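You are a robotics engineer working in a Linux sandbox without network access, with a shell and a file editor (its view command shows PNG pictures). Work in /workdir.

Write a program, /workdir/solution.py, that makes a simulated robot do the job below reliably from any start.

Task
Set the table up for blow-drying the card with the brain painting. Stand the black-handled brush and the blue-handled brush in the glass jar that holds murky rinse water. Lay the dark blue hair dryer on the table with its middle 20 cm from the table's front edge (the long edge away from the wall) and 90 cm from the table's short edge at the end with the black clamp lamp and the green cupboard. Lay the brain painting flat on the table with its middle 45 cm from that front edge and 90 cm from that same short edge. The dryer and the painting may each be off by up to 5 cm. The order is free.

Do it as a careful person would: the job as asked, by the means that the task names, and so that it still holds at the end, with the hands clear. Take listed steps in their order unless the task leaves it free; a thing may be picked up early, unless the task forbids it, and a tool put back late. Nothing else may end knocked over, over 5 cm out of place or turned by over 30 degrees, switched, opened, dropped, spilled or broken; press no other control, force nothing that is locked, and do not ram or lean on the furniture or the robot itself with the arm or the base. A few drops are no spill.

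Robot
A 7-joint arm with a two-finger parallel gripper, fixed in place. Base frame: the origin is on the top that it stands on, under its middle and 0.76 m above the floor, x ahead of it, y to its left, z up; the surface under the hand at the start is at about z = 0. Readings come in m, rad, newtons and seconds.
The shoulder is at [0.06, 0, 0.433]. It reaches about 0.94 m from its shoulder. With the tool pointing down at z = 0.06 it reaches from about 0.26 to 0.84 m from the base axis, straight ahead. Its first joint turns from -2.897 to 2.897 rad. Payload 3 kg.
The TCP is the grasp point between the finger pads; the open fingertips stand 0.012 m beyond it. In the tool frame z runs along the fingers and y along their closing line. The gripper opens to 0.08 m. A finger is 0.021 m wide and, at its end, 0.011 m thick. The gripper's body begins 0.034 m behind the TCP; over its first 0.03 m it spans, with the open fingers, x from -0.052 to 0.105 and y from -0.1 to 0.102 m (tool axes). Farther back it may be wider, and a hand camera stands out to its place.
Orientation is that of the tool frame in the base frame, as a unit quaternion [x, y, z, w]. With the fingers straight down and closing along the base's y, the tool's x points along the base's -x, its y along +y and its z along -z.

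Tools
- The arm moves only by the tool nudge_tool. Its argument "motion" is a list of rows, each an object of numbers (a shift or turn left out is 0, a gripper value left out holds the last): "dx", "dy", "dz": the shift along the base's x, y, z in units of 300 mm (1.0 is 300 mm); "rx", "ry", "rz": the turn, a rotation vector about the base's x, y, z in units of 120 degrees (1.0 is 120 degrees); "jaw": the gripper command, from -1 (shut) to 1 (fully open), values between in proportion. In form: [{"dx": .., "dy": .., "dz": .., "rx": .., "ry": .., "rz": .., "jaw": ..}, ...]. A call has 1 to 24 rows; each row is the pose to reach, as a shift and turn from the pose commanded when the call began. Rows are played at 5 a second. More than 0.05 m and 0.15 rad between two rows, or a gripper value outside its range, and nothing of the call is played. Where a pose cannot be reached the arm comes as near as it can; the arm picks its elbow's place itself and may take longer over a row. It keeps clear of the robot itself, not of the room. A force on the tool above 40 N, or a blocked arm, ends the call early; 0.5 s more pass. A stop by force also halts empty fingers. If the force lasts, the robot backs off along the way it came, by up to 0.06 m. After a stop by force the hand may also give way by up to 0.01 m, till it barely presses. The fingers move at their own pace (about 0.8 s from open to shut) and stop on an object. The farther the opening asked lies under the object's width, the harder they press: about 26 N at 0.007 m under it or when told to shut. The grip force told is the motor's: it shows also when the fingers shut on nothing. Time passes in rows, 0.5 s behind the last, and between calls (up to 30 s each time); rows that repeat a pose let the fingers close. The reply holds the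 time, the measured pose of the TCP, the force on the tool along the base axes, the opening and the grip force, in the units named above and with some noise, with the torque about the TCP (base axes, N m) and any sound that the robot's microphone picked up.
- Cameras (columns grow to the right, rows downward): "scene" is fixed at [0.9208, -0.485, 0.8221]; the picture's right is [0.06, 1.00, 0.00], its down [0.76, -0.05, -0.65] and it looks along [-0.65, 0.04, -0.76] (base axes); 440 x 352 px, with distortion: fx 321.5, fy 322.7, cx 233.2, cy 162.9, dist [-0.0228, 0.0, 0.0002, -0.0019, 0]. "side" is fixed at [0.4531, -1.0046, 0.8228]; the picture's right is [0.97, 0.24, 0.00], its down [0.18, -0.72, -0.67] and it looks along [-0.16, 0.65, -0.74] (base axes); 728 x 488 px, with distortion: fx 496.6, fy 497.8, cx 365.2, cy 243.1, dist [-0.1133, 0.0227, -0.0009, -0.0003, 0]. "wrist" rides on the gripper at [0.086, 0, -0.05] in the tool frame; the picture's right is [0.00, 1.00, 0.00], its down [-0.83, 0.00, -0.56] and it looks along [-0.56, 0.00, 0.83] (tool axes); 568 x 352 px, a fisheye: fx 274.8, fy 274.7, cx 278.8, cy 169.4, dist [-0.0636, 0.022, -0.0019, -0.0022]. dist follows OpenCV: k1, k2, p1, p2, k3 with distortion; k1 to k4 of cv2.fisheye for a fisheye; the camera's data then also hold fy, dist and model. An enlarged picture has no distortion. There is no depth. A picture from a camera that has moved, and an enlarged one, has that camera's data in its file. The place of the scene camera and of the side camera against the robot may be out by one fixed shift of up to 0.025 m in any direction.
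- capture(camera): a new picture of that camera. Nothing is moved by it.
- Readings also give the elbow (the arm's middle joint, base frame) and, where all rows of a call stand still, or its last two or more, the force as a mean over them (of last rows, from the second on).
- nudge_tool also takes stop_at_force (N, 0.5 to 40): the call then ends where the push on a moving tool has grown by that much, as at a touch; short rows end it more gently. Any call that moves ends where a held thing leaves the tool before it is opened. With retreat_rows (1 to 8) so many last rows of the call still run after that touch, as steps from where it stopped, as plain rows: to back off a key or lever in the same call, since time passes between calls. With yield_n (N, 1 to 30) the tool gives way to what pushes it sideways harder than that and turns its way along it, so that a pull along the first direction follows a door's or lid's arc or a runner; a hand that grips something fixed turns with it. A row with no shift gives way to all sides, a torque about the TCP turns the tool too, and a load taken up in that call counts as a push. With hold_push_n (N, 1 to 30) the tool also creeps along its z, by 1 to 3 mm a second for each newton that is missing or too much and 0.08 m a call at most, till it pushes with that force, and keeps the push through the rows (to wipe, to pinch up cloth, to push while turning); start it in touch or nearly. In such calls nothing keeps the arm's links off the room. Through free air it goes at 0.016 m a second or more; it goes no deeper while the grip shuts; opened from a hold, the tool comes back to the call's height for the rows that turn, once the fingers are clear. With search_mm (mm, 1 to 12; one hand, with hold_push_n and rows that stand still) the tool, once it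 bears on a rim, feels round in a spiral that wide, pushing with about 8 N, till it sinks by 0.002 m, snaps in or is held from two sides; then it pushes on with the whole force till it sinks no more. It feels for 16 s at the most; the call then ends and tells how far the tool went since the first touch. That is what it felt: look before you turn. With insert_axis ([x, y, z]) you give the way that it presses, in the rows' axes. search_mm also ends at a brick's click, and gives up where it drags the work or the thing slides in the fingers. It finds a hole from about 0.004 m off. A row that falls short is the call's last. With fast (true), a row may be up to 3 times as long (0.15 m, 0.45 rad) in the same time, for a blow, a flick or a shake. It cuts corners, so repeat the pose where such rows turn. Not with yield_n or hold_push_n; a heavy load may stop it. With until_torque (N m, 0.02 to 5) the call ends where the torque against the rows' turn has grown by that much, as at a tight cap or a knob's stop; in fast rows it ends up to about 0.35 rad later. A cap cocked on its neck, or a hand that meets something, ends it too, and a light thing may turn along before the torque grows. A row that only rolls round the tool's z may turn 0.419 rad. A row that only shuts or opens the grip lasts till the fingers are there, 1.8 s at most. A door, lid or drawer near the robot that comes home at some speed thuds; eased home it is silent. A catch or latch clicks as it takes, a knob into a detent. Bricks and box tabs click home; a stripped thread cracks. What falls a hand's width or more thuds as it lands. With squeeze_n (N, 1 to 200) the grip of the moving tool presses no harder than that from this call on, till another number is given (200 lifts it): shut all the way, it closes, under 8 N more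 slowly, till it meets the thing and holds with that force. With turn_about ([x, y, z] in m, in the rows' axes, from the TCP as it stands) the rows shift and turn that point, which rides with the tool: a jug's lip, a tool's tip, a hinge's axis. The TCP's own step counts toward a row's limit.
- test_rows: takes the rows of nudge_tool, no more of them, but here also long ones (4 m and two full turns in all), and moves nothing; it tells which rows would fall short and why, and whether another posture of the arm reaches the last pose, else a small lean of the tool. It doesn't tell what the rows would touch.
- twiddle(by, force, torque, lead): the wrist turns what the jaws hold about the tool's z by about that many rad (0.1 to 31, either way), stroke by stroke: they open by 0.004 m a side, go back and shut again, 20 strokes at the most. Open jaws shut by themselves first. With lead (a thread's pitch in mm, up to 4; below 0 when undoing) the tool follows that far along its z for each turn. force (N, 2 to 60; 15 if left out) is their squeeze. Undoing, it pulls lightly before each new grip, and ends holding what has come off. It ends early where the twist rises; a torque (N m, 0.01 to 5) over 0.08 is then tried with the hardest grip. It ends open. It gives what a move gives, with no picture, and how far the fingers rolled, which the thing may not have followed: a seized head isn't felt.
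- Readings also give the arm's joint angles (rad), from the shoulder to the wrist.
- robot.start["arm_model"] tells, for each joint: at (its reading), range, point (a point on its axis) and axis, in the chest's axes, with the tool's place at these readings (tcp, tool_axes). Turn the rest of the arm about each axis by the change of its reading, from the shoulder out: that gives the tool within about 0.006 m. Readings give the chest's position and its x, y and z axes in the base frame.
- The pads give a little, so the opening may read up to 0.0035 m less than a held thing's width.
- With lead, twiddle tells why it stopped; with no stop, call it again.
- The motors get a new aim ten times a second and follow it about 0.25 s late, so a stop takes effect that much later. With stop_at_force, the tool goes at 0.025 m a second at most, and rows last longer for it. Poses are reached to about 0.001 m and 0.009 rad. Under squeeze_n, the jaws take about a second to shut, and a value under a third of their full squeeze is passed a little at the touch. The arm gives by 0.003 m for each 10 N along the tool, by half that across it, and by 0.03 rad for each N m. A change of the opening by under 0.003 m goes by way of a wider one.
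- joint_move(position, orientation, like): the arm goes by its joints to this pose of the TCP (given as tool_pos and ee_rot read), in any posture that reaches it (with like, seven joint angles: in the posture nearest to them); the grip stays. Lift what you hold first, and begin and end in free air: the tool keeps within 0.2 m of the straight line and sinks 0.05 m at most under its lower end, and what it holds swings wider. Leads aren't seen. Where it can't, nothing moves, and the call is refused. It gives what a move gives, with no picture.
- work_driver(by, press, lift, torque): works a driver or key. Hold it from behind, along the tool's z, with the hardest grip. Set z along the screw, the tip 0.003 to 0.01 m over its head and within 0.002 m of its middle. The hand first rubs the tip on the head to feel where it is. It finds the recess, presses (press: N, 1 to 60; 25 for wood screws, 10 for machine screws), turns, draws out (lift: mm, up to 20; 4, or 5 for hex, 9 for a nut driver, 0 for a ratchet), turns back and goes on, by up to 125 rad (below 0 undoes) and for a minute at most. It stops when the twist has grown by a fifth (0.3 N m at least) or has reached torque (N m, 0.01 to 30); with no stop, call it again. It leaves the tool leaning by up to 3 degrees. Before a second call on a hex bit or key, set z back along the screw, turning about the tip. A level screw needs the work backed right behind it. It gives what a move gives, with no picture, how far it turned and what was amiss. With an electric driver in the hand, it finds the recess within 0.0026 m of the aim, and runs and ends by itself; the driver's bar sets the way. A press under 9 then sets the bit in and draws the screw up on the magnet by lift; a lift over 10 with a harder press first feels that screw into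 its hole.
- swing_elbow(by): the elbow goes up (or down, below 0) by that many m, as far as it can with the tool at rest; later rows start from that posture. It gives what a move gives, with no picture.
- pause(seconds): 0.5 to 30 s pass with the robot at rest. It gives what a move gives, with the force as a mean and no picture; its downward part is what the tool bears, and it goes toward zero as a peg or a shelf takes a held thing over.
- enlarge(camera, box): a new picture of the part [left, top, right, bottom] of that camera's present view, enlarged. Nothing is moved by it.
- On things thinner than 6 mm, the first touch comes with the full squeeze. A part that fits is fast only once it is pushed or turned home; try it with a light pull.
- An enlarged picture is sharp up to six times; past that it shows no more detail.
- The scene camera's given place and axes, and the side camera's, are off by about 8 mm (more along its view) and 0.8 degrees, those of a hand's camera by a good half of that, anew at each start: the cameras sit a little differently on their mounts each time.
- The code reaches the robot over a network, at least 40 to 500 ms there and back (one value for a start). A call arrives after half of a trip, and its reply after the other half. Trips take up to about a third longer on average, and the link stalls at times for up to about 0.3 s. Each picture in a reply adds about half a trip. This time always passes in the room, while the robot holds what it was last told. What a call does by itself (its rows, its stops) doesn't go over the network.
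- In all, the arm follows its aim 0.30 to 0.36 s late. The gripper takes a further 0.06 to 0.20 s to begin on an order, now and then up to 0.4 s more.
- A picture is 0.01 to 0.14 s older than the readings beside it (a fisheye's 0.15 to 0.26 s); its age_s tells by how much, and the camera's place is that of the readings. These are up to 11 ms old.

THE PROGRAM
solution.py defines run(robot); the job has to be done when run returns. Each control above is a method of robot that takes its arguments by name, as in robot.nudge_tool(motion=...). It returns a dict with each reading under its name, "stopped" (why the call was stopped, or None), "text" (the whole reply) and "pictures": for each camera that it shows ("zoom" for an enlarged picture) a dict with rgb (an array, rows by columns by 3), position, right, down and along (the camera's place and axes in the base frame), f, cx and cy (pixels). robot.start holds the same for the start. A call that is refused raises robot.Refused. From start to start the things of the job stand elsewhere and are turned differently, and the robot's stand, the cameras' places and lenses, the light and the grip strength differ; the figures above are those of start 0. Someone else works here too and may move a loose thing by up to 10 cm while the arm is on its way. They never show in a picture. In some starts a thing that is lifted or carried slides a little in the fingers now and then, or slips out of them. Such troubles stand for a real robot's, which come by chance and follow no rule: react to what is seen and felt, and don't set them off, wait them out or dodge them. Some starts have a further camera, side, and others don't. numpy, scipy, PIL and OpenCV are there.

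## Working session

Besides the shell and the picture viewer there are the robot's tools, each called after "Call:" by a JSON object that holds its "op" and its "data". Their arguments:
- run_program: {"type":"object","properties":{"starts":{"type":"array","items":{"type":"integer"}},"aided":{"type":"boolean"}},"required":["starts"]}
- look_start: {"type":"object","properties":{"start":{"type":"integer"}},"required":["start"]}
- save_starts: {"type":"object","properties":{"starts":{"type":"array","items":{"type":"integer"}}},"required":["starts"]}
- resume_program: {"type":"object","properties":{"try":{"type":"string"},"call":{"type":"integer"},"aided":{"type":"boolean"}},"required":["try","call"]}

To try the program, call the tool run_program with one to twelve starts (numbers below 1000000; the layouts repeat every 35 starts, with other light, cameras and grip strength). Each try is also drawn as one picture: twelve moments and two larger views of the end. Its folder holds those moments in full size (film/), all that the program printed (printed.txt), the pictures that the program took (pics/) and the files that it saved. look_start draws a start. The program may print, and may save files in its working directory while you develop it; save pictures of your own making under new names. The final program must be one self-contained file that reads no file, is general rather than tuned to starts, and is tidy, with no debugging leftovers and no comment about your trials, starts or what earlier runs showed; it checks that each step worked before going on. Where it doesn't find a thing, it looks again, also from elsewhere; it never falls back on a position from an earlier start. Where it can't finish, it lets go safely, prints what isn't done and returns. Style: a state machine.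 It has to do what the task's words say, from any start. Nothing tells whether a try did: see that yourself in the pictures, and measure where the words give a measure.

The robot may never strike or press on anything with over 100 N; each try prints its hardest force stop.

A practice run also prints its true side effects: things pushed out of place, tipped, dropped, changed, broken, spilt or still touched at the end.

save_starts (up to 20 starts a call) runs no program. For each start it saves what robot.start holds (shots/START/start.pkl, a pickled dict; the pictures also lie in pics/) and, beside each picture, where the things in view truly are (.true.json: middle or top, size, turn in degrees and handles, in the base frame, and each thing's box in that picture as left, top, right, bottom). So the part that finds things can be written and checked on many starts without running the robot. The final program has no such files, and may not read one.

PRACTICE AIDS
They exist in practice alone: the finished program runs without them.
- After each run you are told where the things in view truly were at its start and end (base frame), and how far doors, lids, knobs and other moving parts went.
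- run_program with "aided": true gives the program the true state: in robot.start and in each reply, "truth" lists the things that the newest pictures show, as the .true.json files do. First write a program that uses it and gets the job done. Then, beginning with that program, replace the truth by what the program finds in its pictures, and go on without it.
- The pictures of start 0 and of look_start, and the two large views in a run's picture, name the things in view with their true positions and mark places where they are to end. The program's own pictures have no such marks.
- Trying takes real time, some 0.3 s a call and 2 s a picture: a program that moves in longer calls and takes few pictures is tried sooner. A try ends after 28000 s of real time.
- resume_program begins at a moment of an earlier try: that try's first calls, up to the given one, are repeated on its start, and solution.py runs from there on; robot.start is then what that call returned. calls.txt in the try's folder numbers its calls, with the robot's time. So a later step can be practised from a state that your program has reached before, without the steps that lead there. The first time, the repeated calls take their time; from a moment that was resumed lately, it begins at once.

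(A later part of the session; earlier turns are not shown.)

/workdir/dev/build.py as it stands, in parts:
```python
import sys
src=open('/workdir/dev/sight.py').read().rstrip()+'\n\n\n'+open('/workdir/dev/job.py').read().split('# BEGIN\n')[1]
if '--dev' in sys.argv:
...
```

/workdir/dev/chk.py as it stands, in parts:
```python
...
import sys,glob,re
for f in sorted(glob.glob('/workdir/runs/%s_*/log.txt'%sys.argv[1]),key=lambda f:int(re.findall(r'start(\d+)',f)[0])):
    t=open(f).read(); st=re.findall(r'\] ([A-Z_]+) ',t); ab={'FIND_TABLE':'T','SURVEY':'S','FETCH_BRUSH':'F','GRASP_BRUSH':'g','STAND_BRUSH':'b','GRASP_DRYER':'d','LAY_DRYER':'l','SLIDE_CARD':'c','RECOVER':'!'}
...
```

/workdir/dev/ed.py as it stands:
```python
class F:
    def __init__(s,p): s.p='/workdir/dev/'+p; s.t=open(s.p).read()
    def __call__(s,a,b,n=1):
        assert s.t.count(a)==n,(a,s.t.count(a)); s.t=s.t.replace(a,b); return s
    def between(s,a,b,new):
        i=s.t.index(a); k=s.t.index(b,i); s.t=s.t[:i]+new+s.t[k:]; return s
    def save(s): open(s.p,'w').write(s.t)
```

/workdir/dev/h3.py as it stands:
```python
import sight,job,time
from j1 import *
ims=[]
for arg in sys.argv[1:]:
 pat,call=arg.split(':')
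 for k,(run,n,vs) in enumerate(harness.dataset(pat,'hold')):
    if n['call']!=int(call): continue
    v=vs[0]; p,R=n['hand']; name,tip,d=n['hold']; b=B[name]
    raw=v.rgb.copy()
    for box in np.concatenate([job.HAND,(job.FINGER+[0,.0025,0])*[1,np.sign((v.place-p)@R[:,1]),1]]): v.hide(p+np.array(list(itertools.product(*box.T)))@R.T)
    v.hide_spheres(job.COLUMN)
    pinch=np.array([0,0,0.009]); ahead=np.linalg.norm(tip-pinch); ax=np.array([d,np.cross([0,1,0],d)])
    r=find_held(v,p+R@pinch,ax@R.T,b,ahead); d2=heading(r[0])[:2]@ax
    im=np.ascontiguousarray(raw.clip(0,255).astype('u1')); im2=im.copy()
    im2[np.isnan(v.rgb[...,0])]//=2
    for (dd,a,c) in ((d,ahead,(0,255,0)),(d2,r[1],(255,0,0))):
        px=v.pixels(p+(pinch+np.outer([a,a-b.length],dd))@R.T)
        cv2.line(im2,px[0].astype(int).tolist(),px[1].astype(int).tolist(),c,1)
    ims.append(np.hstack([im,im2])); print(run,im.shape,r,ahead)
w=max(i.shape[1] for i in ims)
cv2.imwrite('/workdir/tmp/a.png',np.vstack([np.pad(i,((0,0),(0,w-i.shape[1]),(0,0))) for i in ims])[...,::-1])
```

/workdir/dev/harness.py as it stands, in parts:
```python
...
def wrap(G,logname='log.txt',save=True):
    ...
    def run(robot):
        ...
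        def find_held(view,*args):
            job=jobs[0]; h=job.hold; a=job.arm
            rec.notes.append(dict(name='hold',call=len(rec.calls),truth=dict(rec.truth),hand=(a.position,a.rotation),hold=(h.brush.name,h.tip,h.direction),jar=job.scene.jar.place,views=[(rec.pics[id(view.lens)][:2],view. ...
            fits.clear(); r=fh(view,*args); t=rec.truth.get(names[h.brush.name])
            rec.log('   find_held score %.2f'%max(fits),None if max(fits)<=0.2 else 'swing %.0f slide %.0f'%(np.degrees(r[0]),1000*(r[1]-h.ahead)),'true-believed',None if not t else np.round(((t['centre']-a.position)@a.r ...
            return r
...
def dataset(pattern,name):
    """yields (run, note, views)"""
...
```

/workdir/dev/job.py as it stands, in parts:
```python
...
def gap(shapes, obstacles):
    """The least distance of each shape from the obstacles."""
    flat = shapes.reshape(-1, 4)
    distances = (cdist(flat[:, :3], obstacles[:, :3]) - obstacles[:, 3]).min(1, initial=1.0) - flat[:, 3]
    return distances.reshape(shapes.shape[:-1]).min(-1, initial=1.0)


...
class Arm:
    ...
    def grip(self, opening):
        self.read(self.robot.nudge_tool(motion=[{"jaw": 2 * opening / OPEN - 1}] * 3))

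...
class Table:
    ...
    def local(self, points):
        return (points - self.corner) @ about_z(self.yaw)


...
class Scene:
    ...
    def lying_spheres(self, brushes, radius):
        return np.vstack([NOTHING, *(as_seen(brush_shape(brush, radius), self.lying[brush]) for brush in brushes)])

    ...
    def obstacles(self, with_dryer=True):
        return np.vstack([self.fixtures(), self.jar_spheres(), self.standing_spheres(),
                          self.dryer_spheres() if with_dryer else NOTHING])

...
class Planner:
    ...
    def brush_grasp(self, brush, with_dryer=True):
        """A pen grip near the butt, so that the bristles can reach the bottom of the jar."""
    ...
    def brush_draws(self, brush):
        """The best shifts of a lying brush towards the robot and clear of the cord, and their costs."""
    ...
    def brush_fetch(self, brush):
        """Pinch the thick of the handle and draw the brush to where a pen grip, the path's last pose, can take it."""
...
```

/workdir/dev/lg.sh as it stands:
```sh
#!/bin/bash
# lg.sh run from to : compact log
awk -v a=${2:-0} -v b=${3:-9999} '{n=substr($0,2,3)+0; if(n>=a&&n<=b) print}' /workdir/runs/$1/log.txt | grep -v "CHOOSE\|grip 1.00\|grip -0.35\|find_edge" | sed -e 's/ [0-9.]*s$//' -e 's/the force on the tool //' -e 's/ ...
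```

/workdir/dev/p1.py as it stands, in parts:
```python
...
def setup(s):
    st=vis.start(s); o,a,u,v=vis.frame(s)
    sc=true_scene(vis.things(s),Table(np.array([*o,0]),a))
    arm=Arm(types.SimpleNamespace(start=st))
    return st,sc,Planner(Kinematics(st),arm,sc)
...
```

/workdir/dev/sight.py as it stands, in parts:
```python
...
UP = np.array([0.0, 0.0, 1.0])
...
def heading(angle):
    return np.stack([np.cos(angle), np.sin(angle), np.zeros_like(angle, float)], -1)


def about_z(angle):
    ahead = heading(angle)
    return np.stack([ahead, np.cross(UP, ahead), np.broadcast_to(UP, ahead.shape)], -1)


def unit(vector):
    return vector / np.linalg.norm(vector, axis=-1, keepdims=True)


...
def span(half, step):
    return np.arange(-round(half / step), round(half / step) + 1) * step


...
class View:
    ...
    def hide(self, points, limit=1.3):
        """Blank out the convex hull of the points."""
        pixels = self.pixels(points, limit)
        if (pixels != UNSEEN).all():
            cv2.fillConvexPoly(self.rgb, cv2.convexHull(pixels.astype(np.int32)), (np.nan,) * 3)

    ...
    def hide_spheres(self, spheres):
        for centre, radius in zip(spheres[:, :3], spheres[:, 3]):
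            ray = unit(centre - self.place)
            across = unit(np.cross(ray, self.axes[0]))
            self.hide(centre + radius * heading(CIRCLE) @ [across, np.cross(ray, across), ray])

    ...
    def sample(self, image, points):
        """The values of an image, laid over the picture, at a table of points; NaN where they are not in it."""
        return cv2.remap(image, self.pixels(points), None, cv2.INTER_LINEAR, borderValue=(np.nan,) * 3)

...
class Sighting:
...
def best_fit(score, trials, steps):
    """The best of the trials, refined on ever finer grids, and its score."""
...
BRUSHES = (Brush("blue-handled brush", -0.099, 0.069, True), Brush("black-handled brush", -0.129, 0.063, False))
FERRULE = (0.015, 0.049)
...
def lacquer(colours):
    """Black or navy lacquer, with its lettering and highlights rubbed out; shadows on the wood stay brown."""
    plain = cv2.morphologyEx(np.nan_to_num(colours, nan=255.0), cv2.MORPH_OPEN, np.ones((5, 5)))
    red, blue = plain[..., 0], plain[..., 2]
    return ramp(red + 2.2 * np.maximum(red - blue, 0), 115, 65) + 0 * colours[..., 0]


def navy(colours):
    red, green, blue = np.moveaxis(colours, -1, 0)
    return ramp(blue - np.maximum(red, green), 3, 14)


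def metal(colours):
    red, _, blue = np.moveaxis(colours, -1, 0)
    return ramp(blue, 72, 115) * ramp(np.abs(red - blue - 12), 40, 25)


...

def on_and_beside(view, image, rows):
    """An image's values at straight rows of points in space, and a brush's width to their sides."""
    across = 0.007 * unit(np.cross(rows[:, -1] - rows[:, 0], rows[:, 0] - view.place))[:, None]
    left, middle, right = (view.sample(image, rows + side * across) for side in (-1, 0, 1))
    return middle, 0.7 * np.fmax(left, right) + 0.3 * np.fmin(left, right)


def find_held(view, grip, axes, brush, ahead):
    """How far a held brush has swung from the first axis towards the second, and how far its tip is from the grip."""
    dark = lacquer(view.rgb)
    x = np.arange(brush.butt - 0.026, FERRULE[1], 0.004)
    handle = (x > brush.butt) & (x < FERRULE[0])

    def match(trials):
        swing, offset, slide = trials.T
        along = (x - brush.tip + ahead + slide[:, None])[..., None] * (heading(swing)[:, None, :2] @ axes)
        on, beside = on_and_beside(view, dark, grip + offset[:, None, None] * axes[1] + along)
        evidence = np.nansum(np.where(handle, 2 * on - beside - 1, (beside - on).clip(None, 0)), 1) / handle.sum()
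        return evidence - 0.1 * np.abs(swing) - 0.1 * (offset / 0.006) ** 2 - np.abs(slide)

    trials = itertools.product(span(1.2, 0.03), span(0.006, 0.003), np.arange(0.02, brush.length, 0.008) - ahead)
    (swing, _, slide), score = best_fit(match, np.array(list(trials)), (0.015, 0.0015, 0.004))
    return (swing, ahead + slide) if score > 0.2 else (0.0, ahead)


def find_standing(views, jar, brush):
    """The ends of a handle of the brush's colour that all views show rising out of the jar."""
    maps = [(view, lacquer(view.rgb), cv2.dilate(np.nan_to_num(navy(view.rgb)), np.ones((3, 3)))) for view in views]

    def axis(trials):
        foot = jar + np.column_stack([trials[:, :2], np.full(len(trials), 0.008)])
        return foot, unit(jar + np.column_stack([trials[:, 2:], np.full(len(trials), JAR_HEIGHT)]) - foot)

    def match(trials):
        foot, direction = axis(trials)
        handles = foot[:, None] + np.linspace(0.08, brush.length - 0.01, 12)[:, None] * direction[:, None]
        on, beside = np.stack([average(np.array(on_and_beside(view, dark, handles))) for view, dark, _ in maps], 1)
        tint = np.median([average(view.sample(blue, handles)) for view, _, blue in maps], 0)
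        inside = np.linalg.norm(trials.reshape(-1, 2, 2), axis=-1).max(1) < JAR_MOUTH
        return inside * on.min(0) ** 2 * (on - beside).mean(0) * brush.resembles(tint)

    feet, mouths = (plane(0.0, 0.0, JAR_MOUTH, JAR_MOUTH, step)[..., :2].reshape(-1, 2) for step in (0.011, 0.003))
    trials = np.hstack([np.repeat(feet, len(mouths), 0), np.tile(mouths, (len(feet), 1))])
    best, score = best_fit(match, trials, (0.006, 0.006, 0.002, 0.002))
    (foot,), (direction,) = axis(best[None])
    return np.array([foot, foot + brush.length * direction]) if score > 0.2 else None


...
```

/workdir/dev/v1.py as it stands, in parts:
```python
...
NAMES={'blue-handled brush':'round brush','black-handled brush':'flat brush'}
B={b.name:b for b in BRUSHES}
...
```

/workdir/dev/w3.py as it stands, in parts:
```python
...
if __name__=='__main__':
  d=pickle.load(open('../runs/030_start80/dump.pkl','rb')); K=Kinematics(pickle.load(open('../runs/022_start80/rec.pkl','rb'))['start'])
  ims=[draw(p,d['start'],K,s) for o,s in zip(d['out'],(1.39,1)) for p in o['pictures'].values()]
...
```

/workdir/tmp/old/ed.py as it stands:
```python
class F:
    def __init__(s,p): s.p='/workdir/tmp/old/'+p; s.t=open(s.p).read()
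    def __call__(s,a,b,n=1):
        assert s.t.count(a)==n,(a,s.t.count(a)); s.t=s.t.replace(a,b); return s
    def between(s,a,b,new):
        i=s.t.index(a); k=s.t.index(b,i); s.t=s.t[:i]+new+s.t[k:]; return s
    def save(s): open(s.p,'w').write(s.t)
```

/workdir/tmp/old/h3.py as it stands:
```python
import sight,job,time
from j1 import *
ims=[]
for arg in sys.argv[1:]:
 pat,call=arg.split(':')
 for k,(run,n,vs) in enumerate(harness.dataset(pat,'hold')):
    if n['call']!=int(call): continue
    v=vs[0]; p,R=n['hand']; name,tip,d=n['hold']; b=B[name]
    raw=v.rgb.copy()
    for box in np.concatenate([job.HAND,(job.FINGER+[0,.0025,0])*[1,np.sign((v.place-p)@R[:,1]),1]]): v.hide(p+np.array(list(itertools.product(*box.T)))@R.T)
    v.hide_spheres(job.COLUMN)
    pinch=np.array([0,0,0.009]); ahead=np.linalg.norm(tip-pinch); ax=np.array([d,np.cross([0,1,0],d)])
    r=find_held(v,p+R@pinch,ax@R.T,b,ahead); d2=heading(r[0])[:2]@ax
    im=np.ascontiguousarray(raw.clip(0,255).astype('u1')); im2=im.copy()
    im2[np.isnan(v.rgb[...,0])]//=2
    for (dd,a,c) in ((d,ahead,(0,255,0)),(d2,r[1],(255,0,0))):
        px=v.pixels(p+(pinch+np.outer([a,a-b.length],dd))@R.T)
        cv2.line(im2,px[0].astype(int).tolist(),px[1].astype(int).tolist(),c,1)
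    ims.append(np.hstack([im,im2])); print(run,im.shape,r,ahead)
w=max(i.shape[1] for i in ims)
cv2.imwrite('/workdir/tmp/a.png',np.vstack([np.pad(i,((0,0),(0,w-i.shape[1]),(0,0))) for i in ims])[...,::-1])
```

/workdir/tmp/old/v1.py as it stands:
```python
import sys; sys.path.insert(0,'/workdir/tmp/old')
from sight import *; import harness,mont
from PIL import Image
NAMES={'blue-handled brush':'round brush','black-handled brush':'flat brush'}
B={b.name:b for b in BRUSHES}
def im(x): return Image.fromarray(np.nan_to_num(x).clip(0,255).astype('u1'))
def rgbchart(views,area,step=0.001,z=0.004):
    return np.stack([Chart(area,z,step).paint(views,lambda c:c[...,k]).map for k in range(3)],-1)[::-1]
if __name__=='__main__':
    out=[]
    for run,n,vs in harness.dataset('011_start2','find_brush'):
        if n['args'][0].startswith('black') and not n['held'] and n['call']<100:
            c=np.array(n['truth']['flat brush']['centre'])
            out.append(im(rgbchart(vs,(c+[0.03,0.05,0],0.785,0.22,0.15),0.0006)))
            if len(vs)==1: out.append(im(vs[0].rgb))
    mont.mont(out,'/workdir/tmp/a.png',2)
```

Call:
{"op": "run_program", "data": {"starts": [319,326], "aided": true}}

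```text
start 319: the program ran to its end; ended at 825 s after 469 calls; force stops 0; side effects: none; picture: runs/037_start319/film.png
truly, at the start (base frame, m): flat brush middle [0.368, -0.552, 0.004], turned -45.0 degrees; rinse water jar middle [0.087, -0.317, 0.053], turned 87.0 degrees; round brush middle [0.223, -0.604, 0.004], turned 0.0 degrees; hair dryer middle [0.57, -0.502, 0.046], turned -176.0 degrees; work table front strip top [0.265, -0.654, 0.0], turned -45.0 degrees; brain painting middle [0.553, -0.32, 0.001]; paint-stained table middle top [0.438, -0.368, 0.0], turned -45.0 degrees
truly, at the end (base frame, m): flat brush middle [0.143, -0.373, 0.004], turned 1.0 degrees; rinse water jar middle [0.087, -0.317, 0.053], turned 87.0 degrees; round brush middle [0.108, -0.316, 0.085], turned -178.0 degrees; hair dryer middle [0.395, -0.676, 0.047], turned 68.0 degrees; work table front strip top [0.265, -0.654, 0.0], turned -45.0 degrees; brain painting middle [0.567, -0.496, 0.001]; paint-stained table middle top [0.438, -0.368, 0.0], turned -45.0 degrees
truly, parts that move: dryer filter lid turns from 0 (shut) to 110 (open) degrees: -0 at the start, -0 to -0 on the way, -0 at the end; cool shot button slides from 0 (shut) to 4 (open) mm: -0 at the start, -0 to -0 on the way, -0 at the end; dryer speed switch slides from 0 (shut) to 16 (open) mm: -0 at the start, -0 to -0 on the way, -0 at the end; dryer heat switch slides from 0 (shut) to 16 (open) mm: 16 at the start, 16 to 16 on the way, 16 at the end; black lamp head turns from -25 (shut) to 40 (open) degrees: -0 at the start, -0 to -0 on the way, -0 at the end; white lamp head turns from -25 (shut) to 40 (open) degrees: -0 at the start, -0 to -0 on the way, -0 at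 the end
STAND_BRUSH: the black-handled brush is not seen standing in the jar
LAY_DRYER: a motion ended early (stopped in row 14: the held thing left the tool; the commanded pose is now the measured one)
Not done: the black-handled brush does not stand in the jar

start 326: the program ran to its end; ended at 874 s after 458 calls; force stops 0; side effects: none; picture: runs/037_start326/film.png
truly, at the start (base frame, m): flat brush middle [0.39, -0.564, 0.004], turned -28.0 degrees; rinse water jar middle [0.052, -0.39, 0.053], turned 49.0 degrees; round brush middle [0.128, -0.597, 0.004], turned 52.0 degrees; hair dryer middle [0.533, -0.433, 0.046], turned -124.0 degrees; work table front strip top [0.265, -0.654, 0.0], turned -45.0 degrees; brain painting middle [0.553, -0.32, 0.001]; paint-stained table middle top [0.439, -0.368, 0.0], turned -45.0 degrees; black lamp head middle [0.442, -0.039, 0.422], turned to -0.0 degrees (shut -25.0, open 40.0); dryer heat switch middle [0.473, -0.463, 0.041], slid to 0.016 (shut 0.0, open 0.016); dryer speed switch middle [0.492, -0.471, 0.045], slid to -0.0 (shut 0.0, open 0.016)
truly, at the end (base frame, m): flat brush middle [0.032, -0.403, 0.093], turned 0.0 degrees; rinse water jar middle [0.052, -0.39, 0.053], turned 49.0 degrees; round brush middle [0.043, -0.391, 0.076], turned 14.0 degrees; hair dryer middle [0.4, -0.678, 0.046], turned 6.0 degrees; work table front strip top [0.265, -0.654, 0.0], turned -45.0 degrees; brain painting middle [0.57, -0.494, 0.001]; paint-stained table middle top [0.439, -0.368, 0.0], turned -45.0 degrees
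truly, parts that move: black lamp head turns from -25 (shut) to 40 (open) degrees: -0 at the start, -0 to -0 on the way, -0 at the end; dryer heat switch slides from 0 (shut) to 16 (open) mm: 16 at the start, 16 to 16 on the way, 16 at the end; dryer speed switch slides from 0 (shut) to 16 (open) mm: -0 at the start, -0 to -0 on the way, -0 at the end; dryer filter lid turns from 0 (shut) to 110 (open) degrees: -0 at the start, -0 to -0 on the way, -0 at the end; cool shot button slides from 0 (shut) to 4 (open) mm: -0 at the start, -0 to -0 on the way, -0 at the end; white lamp head turns from -25 (shut) to 40 (open) degrees: -0 at the start, -0 to -0 on the way, -0 at the end
FETCH_BRUSH: the hand met something on its way
FETCH_BRUSH: the hand met something on its way
Done.
```

```bash
cd /workdir; dev/lg.sh 037_start319 70 300; echo; dev/lg.sh 037_start326 | grep -n -A25 FETCH | head -120
```

```text
[ 75 100] jar 3 0.67 err [0 0]
[ 75 100] standing blue- 3 0.00 NONE 
[ 75 100] standing black 3 0.01 NONE 
[ 75 100] brush blue- 5 0.91 err [-3 1 0]
[ 75 100] brush black 5 0.74 err [-2 0 -1]
[ 75 100] GRASP_BRUSH blue [0. 0.175 0. 0.045]
[ 79 114] brush blue- 1 1.00 err [1 1 0]
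[ 83 127] stop: row 8: changed by as much as [0.1826, -0.6027, 0.0136] [0.9, -0.1, 0.6]
[ 84 128] grip -1.00 -> 0.0054
[ 85 131] STAND_BRUSH blue 
[ 91 139] jar 1 0.85 err [ 0 -1]
[ 91 139] held 0.01 None true-believed [-1. 0. 1.] open 0.0054
[ 94 147] jar 1 0.78 err [ 0 -1]
[110 171] jar 3 0.63 err [0 0]
[110 171] standing blue- 3 0.95 err [-1 1 1]
[110 171] GRASP_BRUSH black [1. 0.175 0. 0.045]
[114 178] brush black 1 0.82 err [-1 2 0]
[118 191] stop: row 8: changed by as much as [0.3293, -0.5125, 0.0138] [0.0, 1.4, 0.6]
[119 193] grip -1.00 -> 0.0045
[120 196] STAND_BRUSH black 
[126 204] jar 1 0.70 err [ 0 -1]
[126 204] held 0.19 None true-believed [-33. -0. 46.] open 0.0043
[129 212] jar 1 0.59 err [ 0 -1]
[146 238] jar 3 0.66 err [0 0]
[146 238] standing blue- 3 0.93 err [4 1 4]
[146 238] standing black 3 0.09 NONE 
[146 238] PRINT STAND_BRUSH: the black is not seen standing in the jar
[146 238] RECOVER 
[148 244] SURVEY 
[173 273] dryer 10 0.61 err [-3 0 0]
[173 273] card 10 0.75 err [-1 0]
[173 273] jar 10 0.73 err [0 0]
[178 282] dryer 2 0.71 err [-3 0 -1]
[193 305] jar 3 0.63 err [0 0]
[193 305] standing blue- 3 0.91 err [ 4 -1 5]
[193 305] standing black 3 0.05 NONE 
[193 305] brush black 5 0.93 err [0 1 1]
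[193 305] GRASP_DRYER [33 33]
[197 331] dryer 1 0.57 err [0 1 0]
[200 342] grip -1.00 -> 0.0640
[201 344] LAY_DRYER 
[203 352] stop: row 14: the held thing left the tool; the commanded [0.4238, -0.6037, 0.0986] [0.0, -0.6, 0.7]
[203 352] PRINT LAY_DRYER: a motion ended early (stopped in row 14: the held thing left the tool; the commanded pose is now the measured one)
[203 352] RECOVER 
[207 360] SURVEY 
[234 393] dryer 10 0.60 err [-3 3 -1]
[234 393] card 10 0.78 err [-1 0]
[234 393] jar 10 0.74 err [ 1 -1]
[239 402] dryer 2 0.76 err [-3 4 -2]
[251 419] jar 3 0.59 err [-1 1]
[251 419] standing blue- 3 0.93 err [0 0 2]
[251 419] brush black 5 0.94 err [0 1 1]
[251 419] GRASP_DRYER [ 5 42]
[256 444] dryer 1 0.59 err [-5 5 -1]
[259 456] grip -1.00 -> 0.0641
[260 458] LAY_DRYER 
[264 467] stop: row 7: changed by as much as [0.3156, -0.6766, 0.0441] [-0.4, -0.9, -0.8]
[266 472] SURVEY 
[298 514] dryer 10 0.64 err [-1 1 -2]
[298 514] card 10 0.80 err [-1 0]
[298 514] jar 10 0.76 err [ 0 -1]

23:[107 195] FETCH_BRUSH black [1. 0. 0.175 0. 0.03 ]
24-[111 204] brush black 1 0.36 NONE 
25-[115 210] brush black 2 0.58 err [0 4 1]
26-[118 219] grip -0.55 -> 0.0179
27-[119 225] stop: row 13: changed by as much as [0.4433, -0.5879, 0.0221] [-0.6, 0.0, -0.3]
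28-[120 227] stop: row 4: changed by as much as [0.4433, -0.5886, 0.0209] [-0.5, -1.1, 0.1]
29-[121 228] stop: row 4: changed by as much as [0.444, -0.5879, 0.0204] [-1.6, -1.4, 1.2]
30:[121 228] PRINT FETCH_BRUSH: the hand met something on its way
31-[121 228] RECOVER 
32-[125 238] SURVEY 
33-[149 271] dryer 10 0.62 err [ 0 1 -1]
34-[149 271] card 10 0.86 err [1 2]
35-[149 271] jar 10 0.80 err [2 1]
36-[154 282] dryer 2 0.65 err [2 1 0]
37-[167 305] jar 3 0.64 err [2 1]
38-[167 305] standing blue- 3 1.00 err [-6 -4 5]
39-[167 305] brush black 5 0.72 err [-2 4 0]
40:[167 305] FETCH_BRUSH black [1. 0. 0.175 0. 0.03 ]
41-[171 317] brush black 1 0.37 NONE 
42-[176 324] brush black 2 0.57 err [0 2 1]
43-[180 334] grip -0.55 -> 0.0180
44-[182 342] stop: row 4: changed by as much as [0.4446, -0.5888, 0.0207] [-0.9, -0.8, -0.4]
45-[183 344] stop: row 4: changed by as much as [0.4445, -0.5889, 0.0198] [-0.9, 0.1, -0.5]
46:[183 344] PRINT FETCH_BRUSH: the hand met something on its way
47-[183 344] RECOVER 
48-[187 354] SURVEY 
49-[212 390] dryer 10 0.64 err [ 0 1 -1]
50-[212 390] card 10 0.86 err [1 1]
51-[212 390] jar 10 0.77 err [2 0]
52-[217 400] dryer 2 0.67 err [1 1 0]
53-[229 422] jar 3 0.69 err [1 0]
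54-[229 422] standing blue- 3 0.97 err [-6 -1 6]
55-[229 422] brush black 5 0.70 err [ 0 3 -1]
56:[229 422] FETCH_BRUSH black [ 0. 0. 0. 0. -0.089]
57-[233 435] brush black 1 0.37 NONE 
58-[238 443] brush black 2 0.53 err [-1 3 0]
59-[242 454] grip -0.55 -> 0.0180
60-[244 463] stop: row 9: changed by as much as [0.34, -0.5367, 0.012] [0.6, 0.1, 0.1]
61-[246 467] grip -0.70 -> 0.0123
62-[247 469] stop: row 4: changed by as much as [0.34, -0.5366, 0.0123] [0.7, -0.5, 0.3]
63-[249 472] grip -0.82 -> 0.0065
64-[250 474] stop: row 5: changed by as much as [0.34, -0.5363, 0.0122] [0.4, -0.5, 0.8]
65-[252 478] grip -0.93 -> 0.0049
66-[255 485] grip -0.70 -> 0.0125
67-[285 531] dryer 10 0.63 err [2 0 0]
68-[285 531] card 10 0.87 err [1 0]
69-[285 531] jar 10 0.78 err [2 1]
70-[290 541] dryer 2 0.66 err [1 1 0]
71-[304 566] jar 3 0.60 err [1 1]
72-[304 566] standing blue- 3 0.94 err [-3 0 4]
73-[304 566] brush black 5 0.81 err [1 3 0]
74-[304 566] GRASP_BRUSH black [0. 0.175 0. 0.045]
75-[309 579] brush black 1 0.42 err [3 0 0]
76-[313 594] stop: row 9: changed by as much as [0.305, -0.5653, 0.0138] [-0.4, 0.5, 0.5]
77-[314 596] grip -1.00 -> 0.0053
78-[315 599] STAND_BRUSH black 
79-[321 608] jar 1 0.65 err [ 1 -1]
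80-[321 608] held 0.47 swing 1 slide 2 true-believed [ 1. -0. 1.] open 0.0051
81-[324 616] jar 1 0.56 err [ 1 -1]
```

```bash
cd /workdir/dev; cat h2.py; cat j1.py | head -30; grep -h "find_held" ../runs/*/log.txt | awk '{print $5}' | wc -l; grep "find_held" ../runs/0[1-3]*/log.txt | sed -e 's/..\/runs\///' -e 's/\/log.txt//' | awk '{for(i=1;i<=NF;i++) if($i=="score" && $(i+1)<0.35) print}' | cut -c1-150; python3 h3.py 037_start319:91 037_start319:126
```

```text
import sight,job,time
from j1 import *
out=[];ims=[]
for pat in sys.argv[1:]:
 for k,(run,n,vs) in enumerate(harness.dataset(pat,'hold')):
    v=vs[0]; p,R=n['hand']; name,tip,d=n['hold']; b=B[name]
    for box in np.concatenate([job.HAND,(job.FINGER+[0,.0025,0])*[1,np.sign((v.place-p)@R[:,1]),1]]): v.hide(p+np.array(list(itertools.product(*box.T)))@R.T)
    v.hide_spheres(job.COLUMN)
    fits=[]; bf=sight.best_fit
    def g(f,*a):
        r=bf(f,*a); r2=bf(lambda t:f(t)-(np.abs(t[:,0]-r[0][0])<0.25),*a); fits.append((r,r2[1])); return r
    sight.best_fit=g
    pinch=np.array([0,0,0.009]); ahead=np.linalg.norm(tip-pinch); ax=np.array([d,np.cross([0,1,0],d)]); t0=time.time()
    r=find_held(v,p+R@pinch,ax@R.T,b,ahead)
    sight.best_fit=bf; (x,sc),sc2=fits[0]
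    d2=heading(r[0])[:2]@ax; mid=pinch+(r[1]-b.length/2)*d2
    err=((n['truth'][NAMES[name]]['centre']-p)@R-mid)*1000
    out.append((sc,sc2,np.degrees(x[0]),1000*x[2],np.linalg.norm(err)))
    if sc<0.45 or sc2>0.2 or abs(x[0])>0.06 or abs(x[2])>0.009 or np.linalg.norm(err)>8:
        print(run[4:],n['call'],'swing %.0f off %.1f slide %.0f score %.2f/%.2f'%(np.degrees(x[0]),x[1]*1000,x[2]*1000,sc,sc2),'err',np.round(err))
print(len(out),np.round(np.percentile(out,[0,10,50,90,100],axis=0).T,2),time.time()-t0)
import sight
from v1 import *
def margins(vs,area,c):
    got={}
    def bp(score,seeds,yaws,*a,**k): got.update(score=score,seeds=seeds,yaws=yaws,a=a)
    keep=sight.best_pose; sight.best_pose=bp; sight.find_jar(vs,area); sight.best_pose=keep
    near=lambda p:(np.linalg.norm(p[:,:2]-c[:2],axis=1)<0.012)
    tr=best_fit(lambda p:got['score'](p)*near(p),np.array([[*c[:2],0]]),(0.002,0.002,0))
    f=keep(lambda p:got['score'](p)*~near(p),got['seeds'],got['yaws'],0.0015,0.0,least=-1)
    margins.info=[]
    for p in (tr[0],[*f.place[:2],0]) if f else ():
        got['score'](np.array([p])); margins.info.append(sight.find_jar.info)
    return tr[1],(f.score if f else 0),np.linalg.norm(tr[0][:2]-c[:2])*1000
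if __name__=='__main__':
    out=[]
    for run,n,vs in harness.dataset(sys.argv[1],'find_jar'):
        if len(sys.argv)>2 and len(vs)!=int(sys.argv[2]): continue
        out.append('%s:%d n%d %.2f/%.2f e%d'%(run.split('start')[1],n['call'],len(vs),*margins(vs,n['area'],np.array(n['truth']['rinse water jar']['centre']))))
    print(' | '.join(out))
100
014_start30:[126   222]    find_held score 0.00 None true-believed [-2. -0.  2.] open 0.0047
014_start30:[179   329]    find_held score 0.00 None true-believed [6. 1. 2.] open 0.0050
014_start31:[ 79   132]    find_held score 0.00 None true-believed [2. 0. 1.] open 0.0048
014_start31:[133   238]    find_held score 0.24 None true-believed [1. 0. 1.] open 0.0055
015_start37:[ 75   129]    find_held score 0.00 None true-believed [-70.  -0. -11.] open 0.0068
018_start33:[ 86   158]    find_held score 0.00 None true-believed [0. 0. 0.] open 0.0051
018_start33:[182   341]    find_held score 0.00 None true-believed [1. 0. 1.] open 0.0047
037_start319:[ 91   139]    find_held score 0.01 None true-believed [-1.  0.  1.] open 0.0054
037_start319:[126   204]    find_held score 0.19 None true-believed [-33.  -0.  46.] open 0.0043
037_start319 (351, 440, 3) (0.0, np.float64(0.12300000000000001)) 0.12300000000000001
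037_start319 (351, 440, 3) (0.0, np.float64(0.14700000000000002)) 0.14700000000000002
```

View /workdir/tmp/a.png

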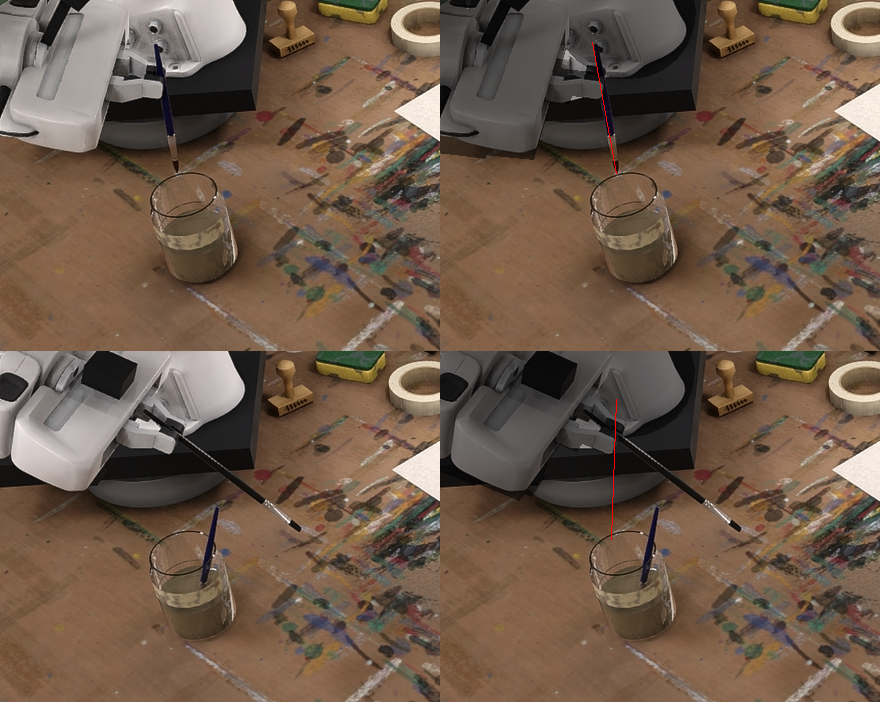

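```bash
cd /workdir/dev; cat v1.py | head -20; cat > h4.py <<'E'
"""held-brush detector on all recorded holds, with perturbed priors"""
import sight,job,time,os,pickle
from j1 import *
from multiprocessing import Pool
def load(pats):
    out=[]
    for pat in pats:
        cache='/workdir/tmp/held_%s.pkl'%pat.replace('*','X')
        if not os.path.exists(cache):
            pickle.dump([(run,{k:n[k] for k in('call','hand','hold','truth','jar')},vs[0]) for run,n,vs in harness.dataset(pat,'hold')],open(cache,'wb'))
        out+=pickle.load(open(cache,'rb'))
    return out
def prep(item):
    run,n,v=item; import copy; v=copy.deepcopy(v); p,R=n['hand']
    for box in np.concatenate([job.HAND,(job.FINGER+[0,.0025,0])*[1,np.sign((v.place-p)@R[:,1]),1]]): v.hide(p+np.array(list(itertools.product(*box.T)))@R.T)
    v.hide_spheres(job.COLUMN); return v
def one(item):
    run,n,_=item; v=prep(item); p,R=n['hand']; name,tip,d=n['hold']; b=B[name]
    pinch=np.array([0,0,0.009]); ahead=np.linalg.norm(tip-pinch)
    c=(n['truth'][NAMES[name]]['centre']-p)@R-pinch
    ax=np.array([d,np.cross([0,1,0],d)]); true=np.arctan2(c@ax[1],c@ax[0]); res=[]
    for off in (0,0.6,-0.6):
        d1=heading(off+(true if off and abs(true)>0.15 else 0))[:2]@ax; ax1=np.array([d1,np.cross([0,1,0],d1)])
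        fits=[]; bf=sight.best_fit
        def g(f,*a):
            r=bf(f,*a); fits.append((r,bf(lambda t:f(t)-2*(np.abs(t[:,0]-r[0][0])<0.25),*a)[1] if not off else 0)); return r
        sight.best_fit=g; sight.find_held(v,p+R@pinch,ax1@R.T,b,ahead); sight.best_fit=bf
        (x,sc),sc2=fits[0]; d2=heading(x[0])[:2]@ax1
        res.append((sc,sc2,np.degrees(x[0]),1000*x[2],1000*np.linalg.norm(c-(ahead+x[2]-b.length/2)*d2)))
    return res
if __name__=='__main__':
    items=load(sys.argv[1:]); cv2.setNumThreads(1)
    res=np.array(Pool(2).map(one,items))
    for (run,n,_),r in zip(items,res):
        if r[:,0].min()<0.3 or r[0,1]>0.2 or r[:,4].max()>12:
            print(run,n['call'],n['hold'][0][:4],'swing %.0f slide %.0f'%tuple(r[0,2:4]),'score',np.round(r[:,0],2),'2nd %.2f'%r[0,1],'err',np.round(r[:,4]))
    print(len(res)); print(np.round(np.percentile(res[:,0],[0,10,50,90,100],axis=0).T,2))
E
time python3 h4.py '0[0-2]*' '03[0-7]*'
```

```text
import sys; sys.path.insert(0,'/workdir/dev')
from sight import *; import harness,mont
from PIL import Image
NAMES={'blue-handled brush':'round brush','black-handled brush':'flat brush'}
B={b.name:b for b in BRUSHES}
def im(x): return Image.fromarray(np.nan_to_num(x).clip(0,255).astype('u1'))
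def rgbchart(views,area,step=0.001,z=0.004):
    return np.stack([Chart(area,z,step).paint(views,lambda c:c[...,k]).map for k in range(3)],-1)[::-1]
if __name__=='__main__':
    out=[]
    for run,n,vs in harness.dataset('011_start2','find_brush'):
        if n['args'][0].startswith('black') and not n['held'] and n['call']<100:
            c=np.array(n['truth']['flat brush']['centre'])
            out.append(im(rgbchart(vs,(c+[0.03,0.05,0],0.785,0.22,0.15),0.0006)))
            if len(vs)==1: out.append(im(vs[0].rgb))
    mont.mont(out,'/workdir/tmp/a.png',2)
011_start2 102 blac swing 3 slide 12 score [ 0.04 -0.03  0.  ] 2nd -0.06 err [409. 408. 407.]
011_start2 105 blac swing -14 slide -109 score [0.41 0.23 0.43] 2nd 0.16 err [413. 406. 413.]
011_start2 246 blac swing 3 slide 18 score [0.25 0.21 0.2 ] 2nd 0.04 err [21. 21. 20.]
014_start3 79 blue swing -4 slide 65 score [0.55 0.4  0.55] 2nd 0.04 err [949. 952. 948.]
014_start31 79 blac swing 2 slide 4 score [0.25 0.2  0.18] 2nd 0.06 err [3. 2. 3.]
015_start37 75 blue swing -1 slide -65 score [0.3  0.27 0.25] 2nd -0.03 err [ 6. 43. 40.]
015_start65 83 blac swing 1 slide 11 score [0.66 0.58 0.57] 2nd -0.10 err [11.  9. 12.]
015_start65 219 blue swing 1 slide 11 score [0.71 0.64 0.64] 2nd -0.08 err [11.  8. 17.]
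018_start33 86 blue swing 2 slide 2 score [0.35 0.3  0.29] 2nd -0.07 err [3. 2. 2.]
032_start73 388 blue swing -3 slide 3 score [0.64 0.58 0.59] 2nd 0.21 err [3. 3. 3.]
037_start319 91 blue swing 0 slide 2 score [ 0.01 -0.01  0.01] 2nd -0.03 err [ 2. 23. 29.]
037_start319 126 blac swing -60 slide 7 score [0.19 0.24 0.23] 2nd -0.04 err [3. 3. 2.]
116
[[ 1.0000e-02  4.3000e-01  7.5000e-01  8.7000e-01  9.4000e-01]
 [-1.5000e-01 -1.2000e-01 -5.0000e-02  6.0000e-02  2.1000e-01]
 [-7.1440e+01 -2.3100e+00  0.0000e+00  1.3400e+00  6.5500e+00]
 [-1.0881e+02 -0.0000e+00  4.0000e+00  1.0760e+01  6.5480e+01]
 [ 3.0000e-01  9.9000e-01  2.6800e+00  6.6300e+00  9.4895e+02]]
real	1m34.400s
user	2m19.015s
sys	0m21.570s
```

```bash
cd /workdir/dev; python3 - <<'E'
from ed import F
s=F('sight.py')
s.between('def on_and_beside(','def find_standing(','''def on_and_beside(view, image, rows):
    """An image's values at straight rows of points in space, and a brush's width to their sides."""
    across = 0.007 * unit(np.cross(rows[:, -1] - rows[:, 0], rows[:, 0] - view.place))[:, None]
    left, middle, right = (view.sample(image, rows + side * across) for side in (-1, 0, 1))
    return middle, 0.7 * np.fmax(left, right) + 0.3 * np.fmin(left, right)


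def find_held(view, grip, axes, brush, ahead):
    """How far a held brush has swung from the first axis towards the second, and how far its tip is from the grip.

    Where the handle is in front of something dark, only its hue, the ferrule and the bristles tell.
    """
    dark, blue, bright = lacquer(view.rgb), navy(view.rgb), metal(view.rgb)
    x = np.arange(brush.butt - 0.026, brush.tip - 0.003, 0.004)
    handle, ferrule, bristles = (x > brush.butt) & (x < FERRULE[0]), (x > FERRULE[0]) & (x < FERRULE[1]), x > FERRULE[1]

    def match(trials):
        swing, offset, slide = trials.T
        along = (x - brush.tip + ahead + slide[:, None])[..., None] * (heading(swing)[:, None, :2] @ axes)
        rows = grip + offset[:, None, None] * axes[1] + along
        on, beside = on_and_beside(view, dark, rows)
        hue, shine = (np.subtract(*on_and_beside(view, image, rows)).clip(0) for image in (blue, bright))
        evidence = np.select([handle, ferrule, bristles],
                             [np.fmax(on - beside, hue * brush.blue) + on - 1, shine + (beside - on).clip(None, 0), (on - beside).clip(0)],
                             (beside - on).clip(None, 0))
        return np.nansum(evidence, 1) / handle.sum() - 0.1 * np.abs(swing) - 0.1 * (offset / 0.006) ** 2 - np.abs(slide)

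    trials = itertools.product(span(1.2, 0.03), span(0.006, 0.003), np.arange(0.02, brush.length, 0.008) - ahead)
    (swing, _, slide), score = best_fit(match, np.array(list(trials)), (0.015, 0.0015, 0.004))
    return (swing, ahead + slide) if score > 0.2 else None


''').save()
E
sed -i 's/r\[:,0\].min()<0.3 or r\[0,1\]>0.2/r[:,0].min()<0.45 or r[0,1]>0.25/; s/^    res=np.array(Pool/    np.set_printoptions(suppress=True); res=np.array(Pool/' h4.py; time python3 h4.py '0[0-2]*' '03[0-7]*'
```

```text
011_start0 157 blac swing 1 slide 4 score [0.49 0.41 0.42] 2nd -0.11 err [1. 4. 5.]
011_start2 102 blac swing 3 slide 12 score [0.04 0.01 0.  ] 2nd -0.06 err [409. 397. 407.]
011_start2 105 blac swing -14 slide -109 score [0.41 0.23 0.43] 2nd 0.21 err [413. 406. 413.]
011_start2 246 blac swing 1 slide 1 score [0.29 0.23 0.21] 2nd 0.00 err [4. 4. 1.]
014_start3 79 blue swing -8 slide 55 score [0.62 0.48 0.59] 2nd 0.04 err [959. 955. 952.]
014_start31 79 blac swing 2 slide 4 score [0.42 0.35 0.35] 2nd 0.06 err [3. 2. 3.]
015_start37 75 blue swing 2 slide -63 score [0.52 0.38 0.39] 2nd 0.11 err [ 8. 32. 42.]
015_start65 83 blac swing 1 slide 11 score [0.68 0.61 0.61] 2nd -0.10 err [11.  9. 13.]
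015_start65 219 blue swing 0 slide 10 score [0.84 0.76 0.75] 2nd 0.18 err [10. 12. 12.]
017_start18 88 blue swing 0 slide -1 score [0.92 0.85 0.84] 2nd 0.30 err [2. 3. 2.]
031_start57 465 blue swing -0 slide -1 score [0.42 0.38 0.39] 2nd 0.03 err [5. 6. 4.]
116
[[   0.04    0.55    0.83    0.99    1.07]
 [  -0.15   -0.11   -0.01    0.13    0.3 ]
 [ -71.87   -1.99    0.      0.86    6.76]
 [-108.81    0.13    4.5    10.74   54.52]
 [   0.53    1.54    3.19    7.05  959.32]]
real	3m16.927s
user	5m10.796s
sys	1m1.443s
```

```bash
cd /workdir/dev; cat p1.py; cat r1.py | head -30; dev=1; ./lg.sh 037_start319 300 999 | tail -30
```

```text
# planner on true layouts
import sys; sys.path.insert(0,'/workdir/dev')
from job import *
import vis,time,types
np.set_printoptions(precision=2,suppress=True,linewidth=200)
NAMES={'round brush':BRUSHES[0],'flat brush':BRUSHES[1]}
def true_scene(T,table):
    sc=Scene(); sc.table=table
    c=lambda n:np.array(T[n]['centre'])*FLAT
    sc.jar=Sighting(c('rinse water jar'),0,1)
    y=np.radians(T['hair dryer']['yaw']); sc.dryer=Sighting(c('hair dryer')+about_z(y)@[0,0.071,0],y,1)
    k=np.array(T['brain painting']['corners']); sc.card=Sighting(c('brain painting'),np.arctan2(*(k[1]-k[0])[1::-1]),1)
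    for n,b in NAMES.items():
        y=np.radians(T[n]['yaw']); sc.lying[b]=Sighting(c(n)-(b.tip+b.butt)/2*heading(y),y,1)
    return sc
def setup(s):
    st=vis.start(s); o,a,u,v=vis.frame(s)
    sc=true_scene(vis.things(s),Table(np.array([*o,0]),a))
    arm=Arm(types.SimpleNamespace(start=st))
    return st,sc,Planner(Kinematics(st),arm,sc)
def simulate(s,st,sc,P):
    out=[]; t=time.time(); cam=np.array(st['pictures']['scene']['position'])
    for it in range(8):
        for b in list(sc.lying):
            p=P.brush_grasp(b)
            if p: break
        else: p=None
        if p:
            seen=sc.lying.pop(b); _,_,skew,reach=p.choice; d=heading(seen.yaw+skew)
            h=Hold(b,b.length-reach,d@p.rotations[-1])
            P.arm.joints=p.joints
            q=P.insertion(h,cam)
            out.append('%s f%d t%d s%d e%d'%(b.name[:4],p.choice[0],round(np.degrees(p.choice[1])),round(np.degrees(skew)),reach*1000))
            if q is None: out.append('NOINS'); continue
            try: r=len(P.route(q.joints,h.spheres()))
            except Failure: r='NOROUTE'
            out.append('b%d l%d d%d r%s;'%(np.degrees(abs(wrap(q.choice[0]-np.arctan2(*(cam-sc.jar.place)[1::-1])))),round(np.degrees(q.choice[1])),q.choice[3]*1000,r))
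            e=-heading(q.choice[0]); f=sc.jar.place-0.031*e+0.008*UP
            sc.standing[b]=(f,f+b.length*unit(0.062*e+0.097*UP)); P.arm.joints=q.joints
            continue
        for b in list(sc.lying):
            p=P.brush_fetch(b)
            if p: break
        else: p=None
        if p:
            sh=p.positions[4]-p.positions[2]; sc.lying[b].place=sc.lying[b].place+sh
            out.append('FETCH %s %s t%d r%d x%d;'%(b.name[:4],np.round((sh@about_z(sc.table.yaw))[:2]*100),np.degrees(p.choice[2]),np.degrees(p.choice[3]),p.choice[4]*1000)); continue
        way=list(filter(None,(P.brush_grasp(b,False) for b in sc.lying)))
        if way or not sc.dryer_is_placed(0.02):
            p=P.dryer_move(way,True)
            if not p: out.append('NODRYER'); break
            R=p.rotations[-1]@p.rotations[0].T; turn=np.arctan2(R[1,0],R[0,0])
            sc.dryer=Sighting((p.positions[-2]-R@(p.positions[1]-sc.dryer.place))*FLAT,sc.dryer.yaw+turn,1)
            out.append('%s h%d t%d lean%d up%d;'%('dry' if sc.dryer_is_placed(.01) else 'PARK',round(np.degrees(wrap(sc.dryer.yaw-sc.table.yaw))-81),np.degrees(turn),np.degrees(np.arccos(-p.rotations[0][2,2])),round(100*(p.positions[2,2]-p.positions[1,2]))))
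            continue
        break
    if sc.lying: out.append('LEFT')
    p=P.card_slide(); out.append('card q3=%.1f'%p.joints[2] if p else 'NOCARD')
    return ' '.join(out)+' %.0fs'%(time.time()-t)
if __name__=='__main__':
    for s in map(int,sys.argv[1:]) if sys.argv[1:] else range(35):
        print(s,simulate(s,*setup(s)),flush=True)
from p1 import *
st,sc,P=setup(0); K=P.kinematics
print(K.pivots, K.tcp)
for lean in (-10,0,5,10,15,20,30,45):
    r=np.arange(0.65,0.95,0.004); pos=K.pivots[0]*FLAT+r[:,None]*heading(np.array(0.5))+0.013*UP
    R=np.tile(tool(0.5,np.radians(lean)),(len(r),1,1))
    j,ok=K.solve(pos,R,K.seeds(pos,R,0.0),60)
    print(lean,r[ok].max(),j[ok][-1], j[ok][-4])
for s in range(35):
    st,sc,P=setup(s); K=P.kinematics
    o=[]
    for b,seen in sc.lying.items():
        d=lambda x:np.linalg.norm((seen.place+x*heading(seen.yaw)-K.pivots[0])*FLAT)
        if d(b.butt+0.036)>0.7: o.append('%s grip %.3f fer %.3f ang %d'%(b.name[:4],d(b.butt+0.036),d(0.01),np.degrees(abs(wrap(seen.yaw-np.arctan2(*(seen.place-K.pivots[0])[1::-1]))))))
    w=sc.dryer.place+about_z(sc.dryer.yaw)@DRYER_GRIP
    print(s,o,'dryer %.3f'%np.linalg.norm((w-K.pivots[0])*FLAT))
[317 543] SLIDE_CARD [5.498 0. ]
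[321 569] card 1 0.78 err [-1 -1]
[324 580] stop: row 8: changed by as much as [0.552, -0.3216, 0.0131] [0.1, -0.6, 0.6]
[329 591] card 1 0.83 err [2 4]
[329 591] SURVEY 
[353 628] dryer 10 0.63 err [ 0 3 -2]
[353 628] card 10 0.88 err [-1 1]
[353 628] jar 10 0.69 err [0 1]
[358 636] dryer 2 0.77 err [-1 2 -2]
[370 654] jar 3 0.59 err [0 0]
[370 654] standing blue- 3 0.93 err [-1 3 2]
[370 654] brush black 5 0.91 err [-1 2 0]
[370 654] SURVEY 
[404 710] dryer 14 0.62 err [1 8 0]
[404 710] card 14 0.87 err [0 1]
[404 710] jar 14 0.64 err [0 0]
[409 720] dryer 2 0.78 err [-1 3 -2]
[426 746] jar 3 0.58 err [-1 0]
[426 746] standing blue- 3 0.79 err [ 1 -2 2]
[426 746] brush black 7 0.78 err [1 1 1]
[426 746] SURVEY 
[450 793] dryer 10 0.65 err [ 0 3 -2]
[450 793] card 10 0.89 err [-1 1]
[450 793] jar 10 0.73 err [0 1]
[455 803] dryer 2 0.77 err [-1 1 -2]
[469 824] jar 3 0.57 err [0 0]
[469 824] standing blue- 3 0.92 err [-2 2 1]
[469 824] brush black 5 0.86 err [-1 1 1]
[469 824] PRINT Not done: the black does not stand in the jar
[469 824] END real
```

```bash
cd /workdir/dev; cat > p2.py <<'E'
# planner for a brush that lies beside the jar
from p1 import *
from multiprocessing import Pool
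def case(seed):
    rng=np.random.default_rng(seed); s=seed%35
    st,sc,P=setup(s); b,o=BRUSHES[::1 if rng.random()<.5 else -1]; del sc.lying[o]
    e=heading(rng.uniform(0,7)); f=sc.jar.place-0.031*e+0.008*UP
    if rng.random()<.5: sc.standing[o]=np.array([f,f+o.length*unit(0.062*e+0.097*UP)])
    while True:
        y=rng.uniform(-np.pi,np.pi); c=sc.jar.place+rng.uniform(0.045,0.16)*heading(rng.uniform(0,7))
        sc.lying[b]=Sighting(c-(b.tip+b.butt)/2*heading(y),y,1); sp=sc.lying_spheres([b],0.004)
        if gap(sp,sc.obstacles())>0.002 and sc.table.local(sp[:,:3])[:,1].min()>0.01 and sp[:,1].max()<(-0.12 if sc.table.yaw<0 else 9): break
    if seed==4:
        b,o=BRUSHES[::-1]; y=0.017; sc.jar.place=np.array([.087,-.317,0]); sc.lying={b:Sighting(np.array([0.143,-0.373,0])-(b.tip+b.butt)/2*heading(y),y,1)}
        f=sc.jar.place+[-0.031,0,0.008]; sc.standing={o:np.array([f,f+o.length*unit(np.array([.062,0,.097]))])}
    t=time.time(); rel=(sc.jar.place-sc.lying[b].place)@about_z(sc.lying[b].yaw)
    r='grasp' if P.brush_grasp(b) else None
    if not r:
        p=P.brush_fetch(b); r='fetch' if p else ('NONE' if len(P.brush_draws(b)[1]) else 'NODRAW')
    return seed,r,b.name[:4],np.round(rel[:2]*1000),bool(sc.standing),np.round(sc.table.local(sc.jar.place)[:2],2),round(time.time()-t,1)
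if __name__=='__main__':
    R=Pool(2).map(case,range(int(sys.argv[1])))
    for r in R:
        if r[1][0]=='N': print(*r)
    import collections; print(collections.Counter(r[1] for r in R),max(r[-1] for r in R))
E
OMP_NUM_THREADS=1 OPENBLAS_NUM_THREADS=1 python3 p2.py 140
```

```text
2 NONE blue [ 26. 146.] False [0.41 0.06] 6.3
4 NONE blac [-88.  57.] True [0.44 0.24] 8.2
5 NONE blac [-42. 120.] False [0.4  0.15] 6.6
12 NONE blue [-42.  51.] True [0.41 0.16] 6.1
13 NONE blac [-19. -52.] False [0.42 0.12] 9.2
19 NONE blue [-152.  -65.] True [0.41 0.06] 5.3
26 NONE blue [ 96. -83.] True [0.57 0.16] 4.7
29 NONE blue [-12. -60.] False [0.58 0.17] 7.8
45 NONE blac [-94. -95.] False [0.45 0.21] 8.4
47 NONE blac [-37. 156.] True [0.41 0.16] 8.8
51 NONE blac [ -99. -111.] True [0.38 0.09] 5.5
53 NONE blue [  6. -53.] True [0.52 0.2 ] 6.4
72 NONE blac [-18. 126.] True [0.41 0.06] 4.9
80 NONE blac [-96. -93.] True [0.45 0.21] 5.2
86 NONE blac [  1. -72.] False [0.38 0.09] 6.8
89 NONE blac [ -4. 128.] False [0.41 0.06] 6.4
98 NONE blac [-75. -46.] True [0.45 0.09] 8.4
109 NONE blac [ 52. -75.] False [0.44 0.24] 8.5
115 NONE blac [-102.  -62.] False [0.45 0.21] 6.4
121 NONE blac [ -8. -86.] False [0.38 0.09] 5.9
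122 NONE blac [-29.  53.] True [0.49 0.1 ] 5.8
124 NONE blac [-78. 104.] False [0.41 0.06] 6.1
137 NONE blac [-121.   54.] True [0.53 0.04] 12.3
Counter({'grasp': 82, 'fetch': 35, 'NONE': 23}) 12.3
```

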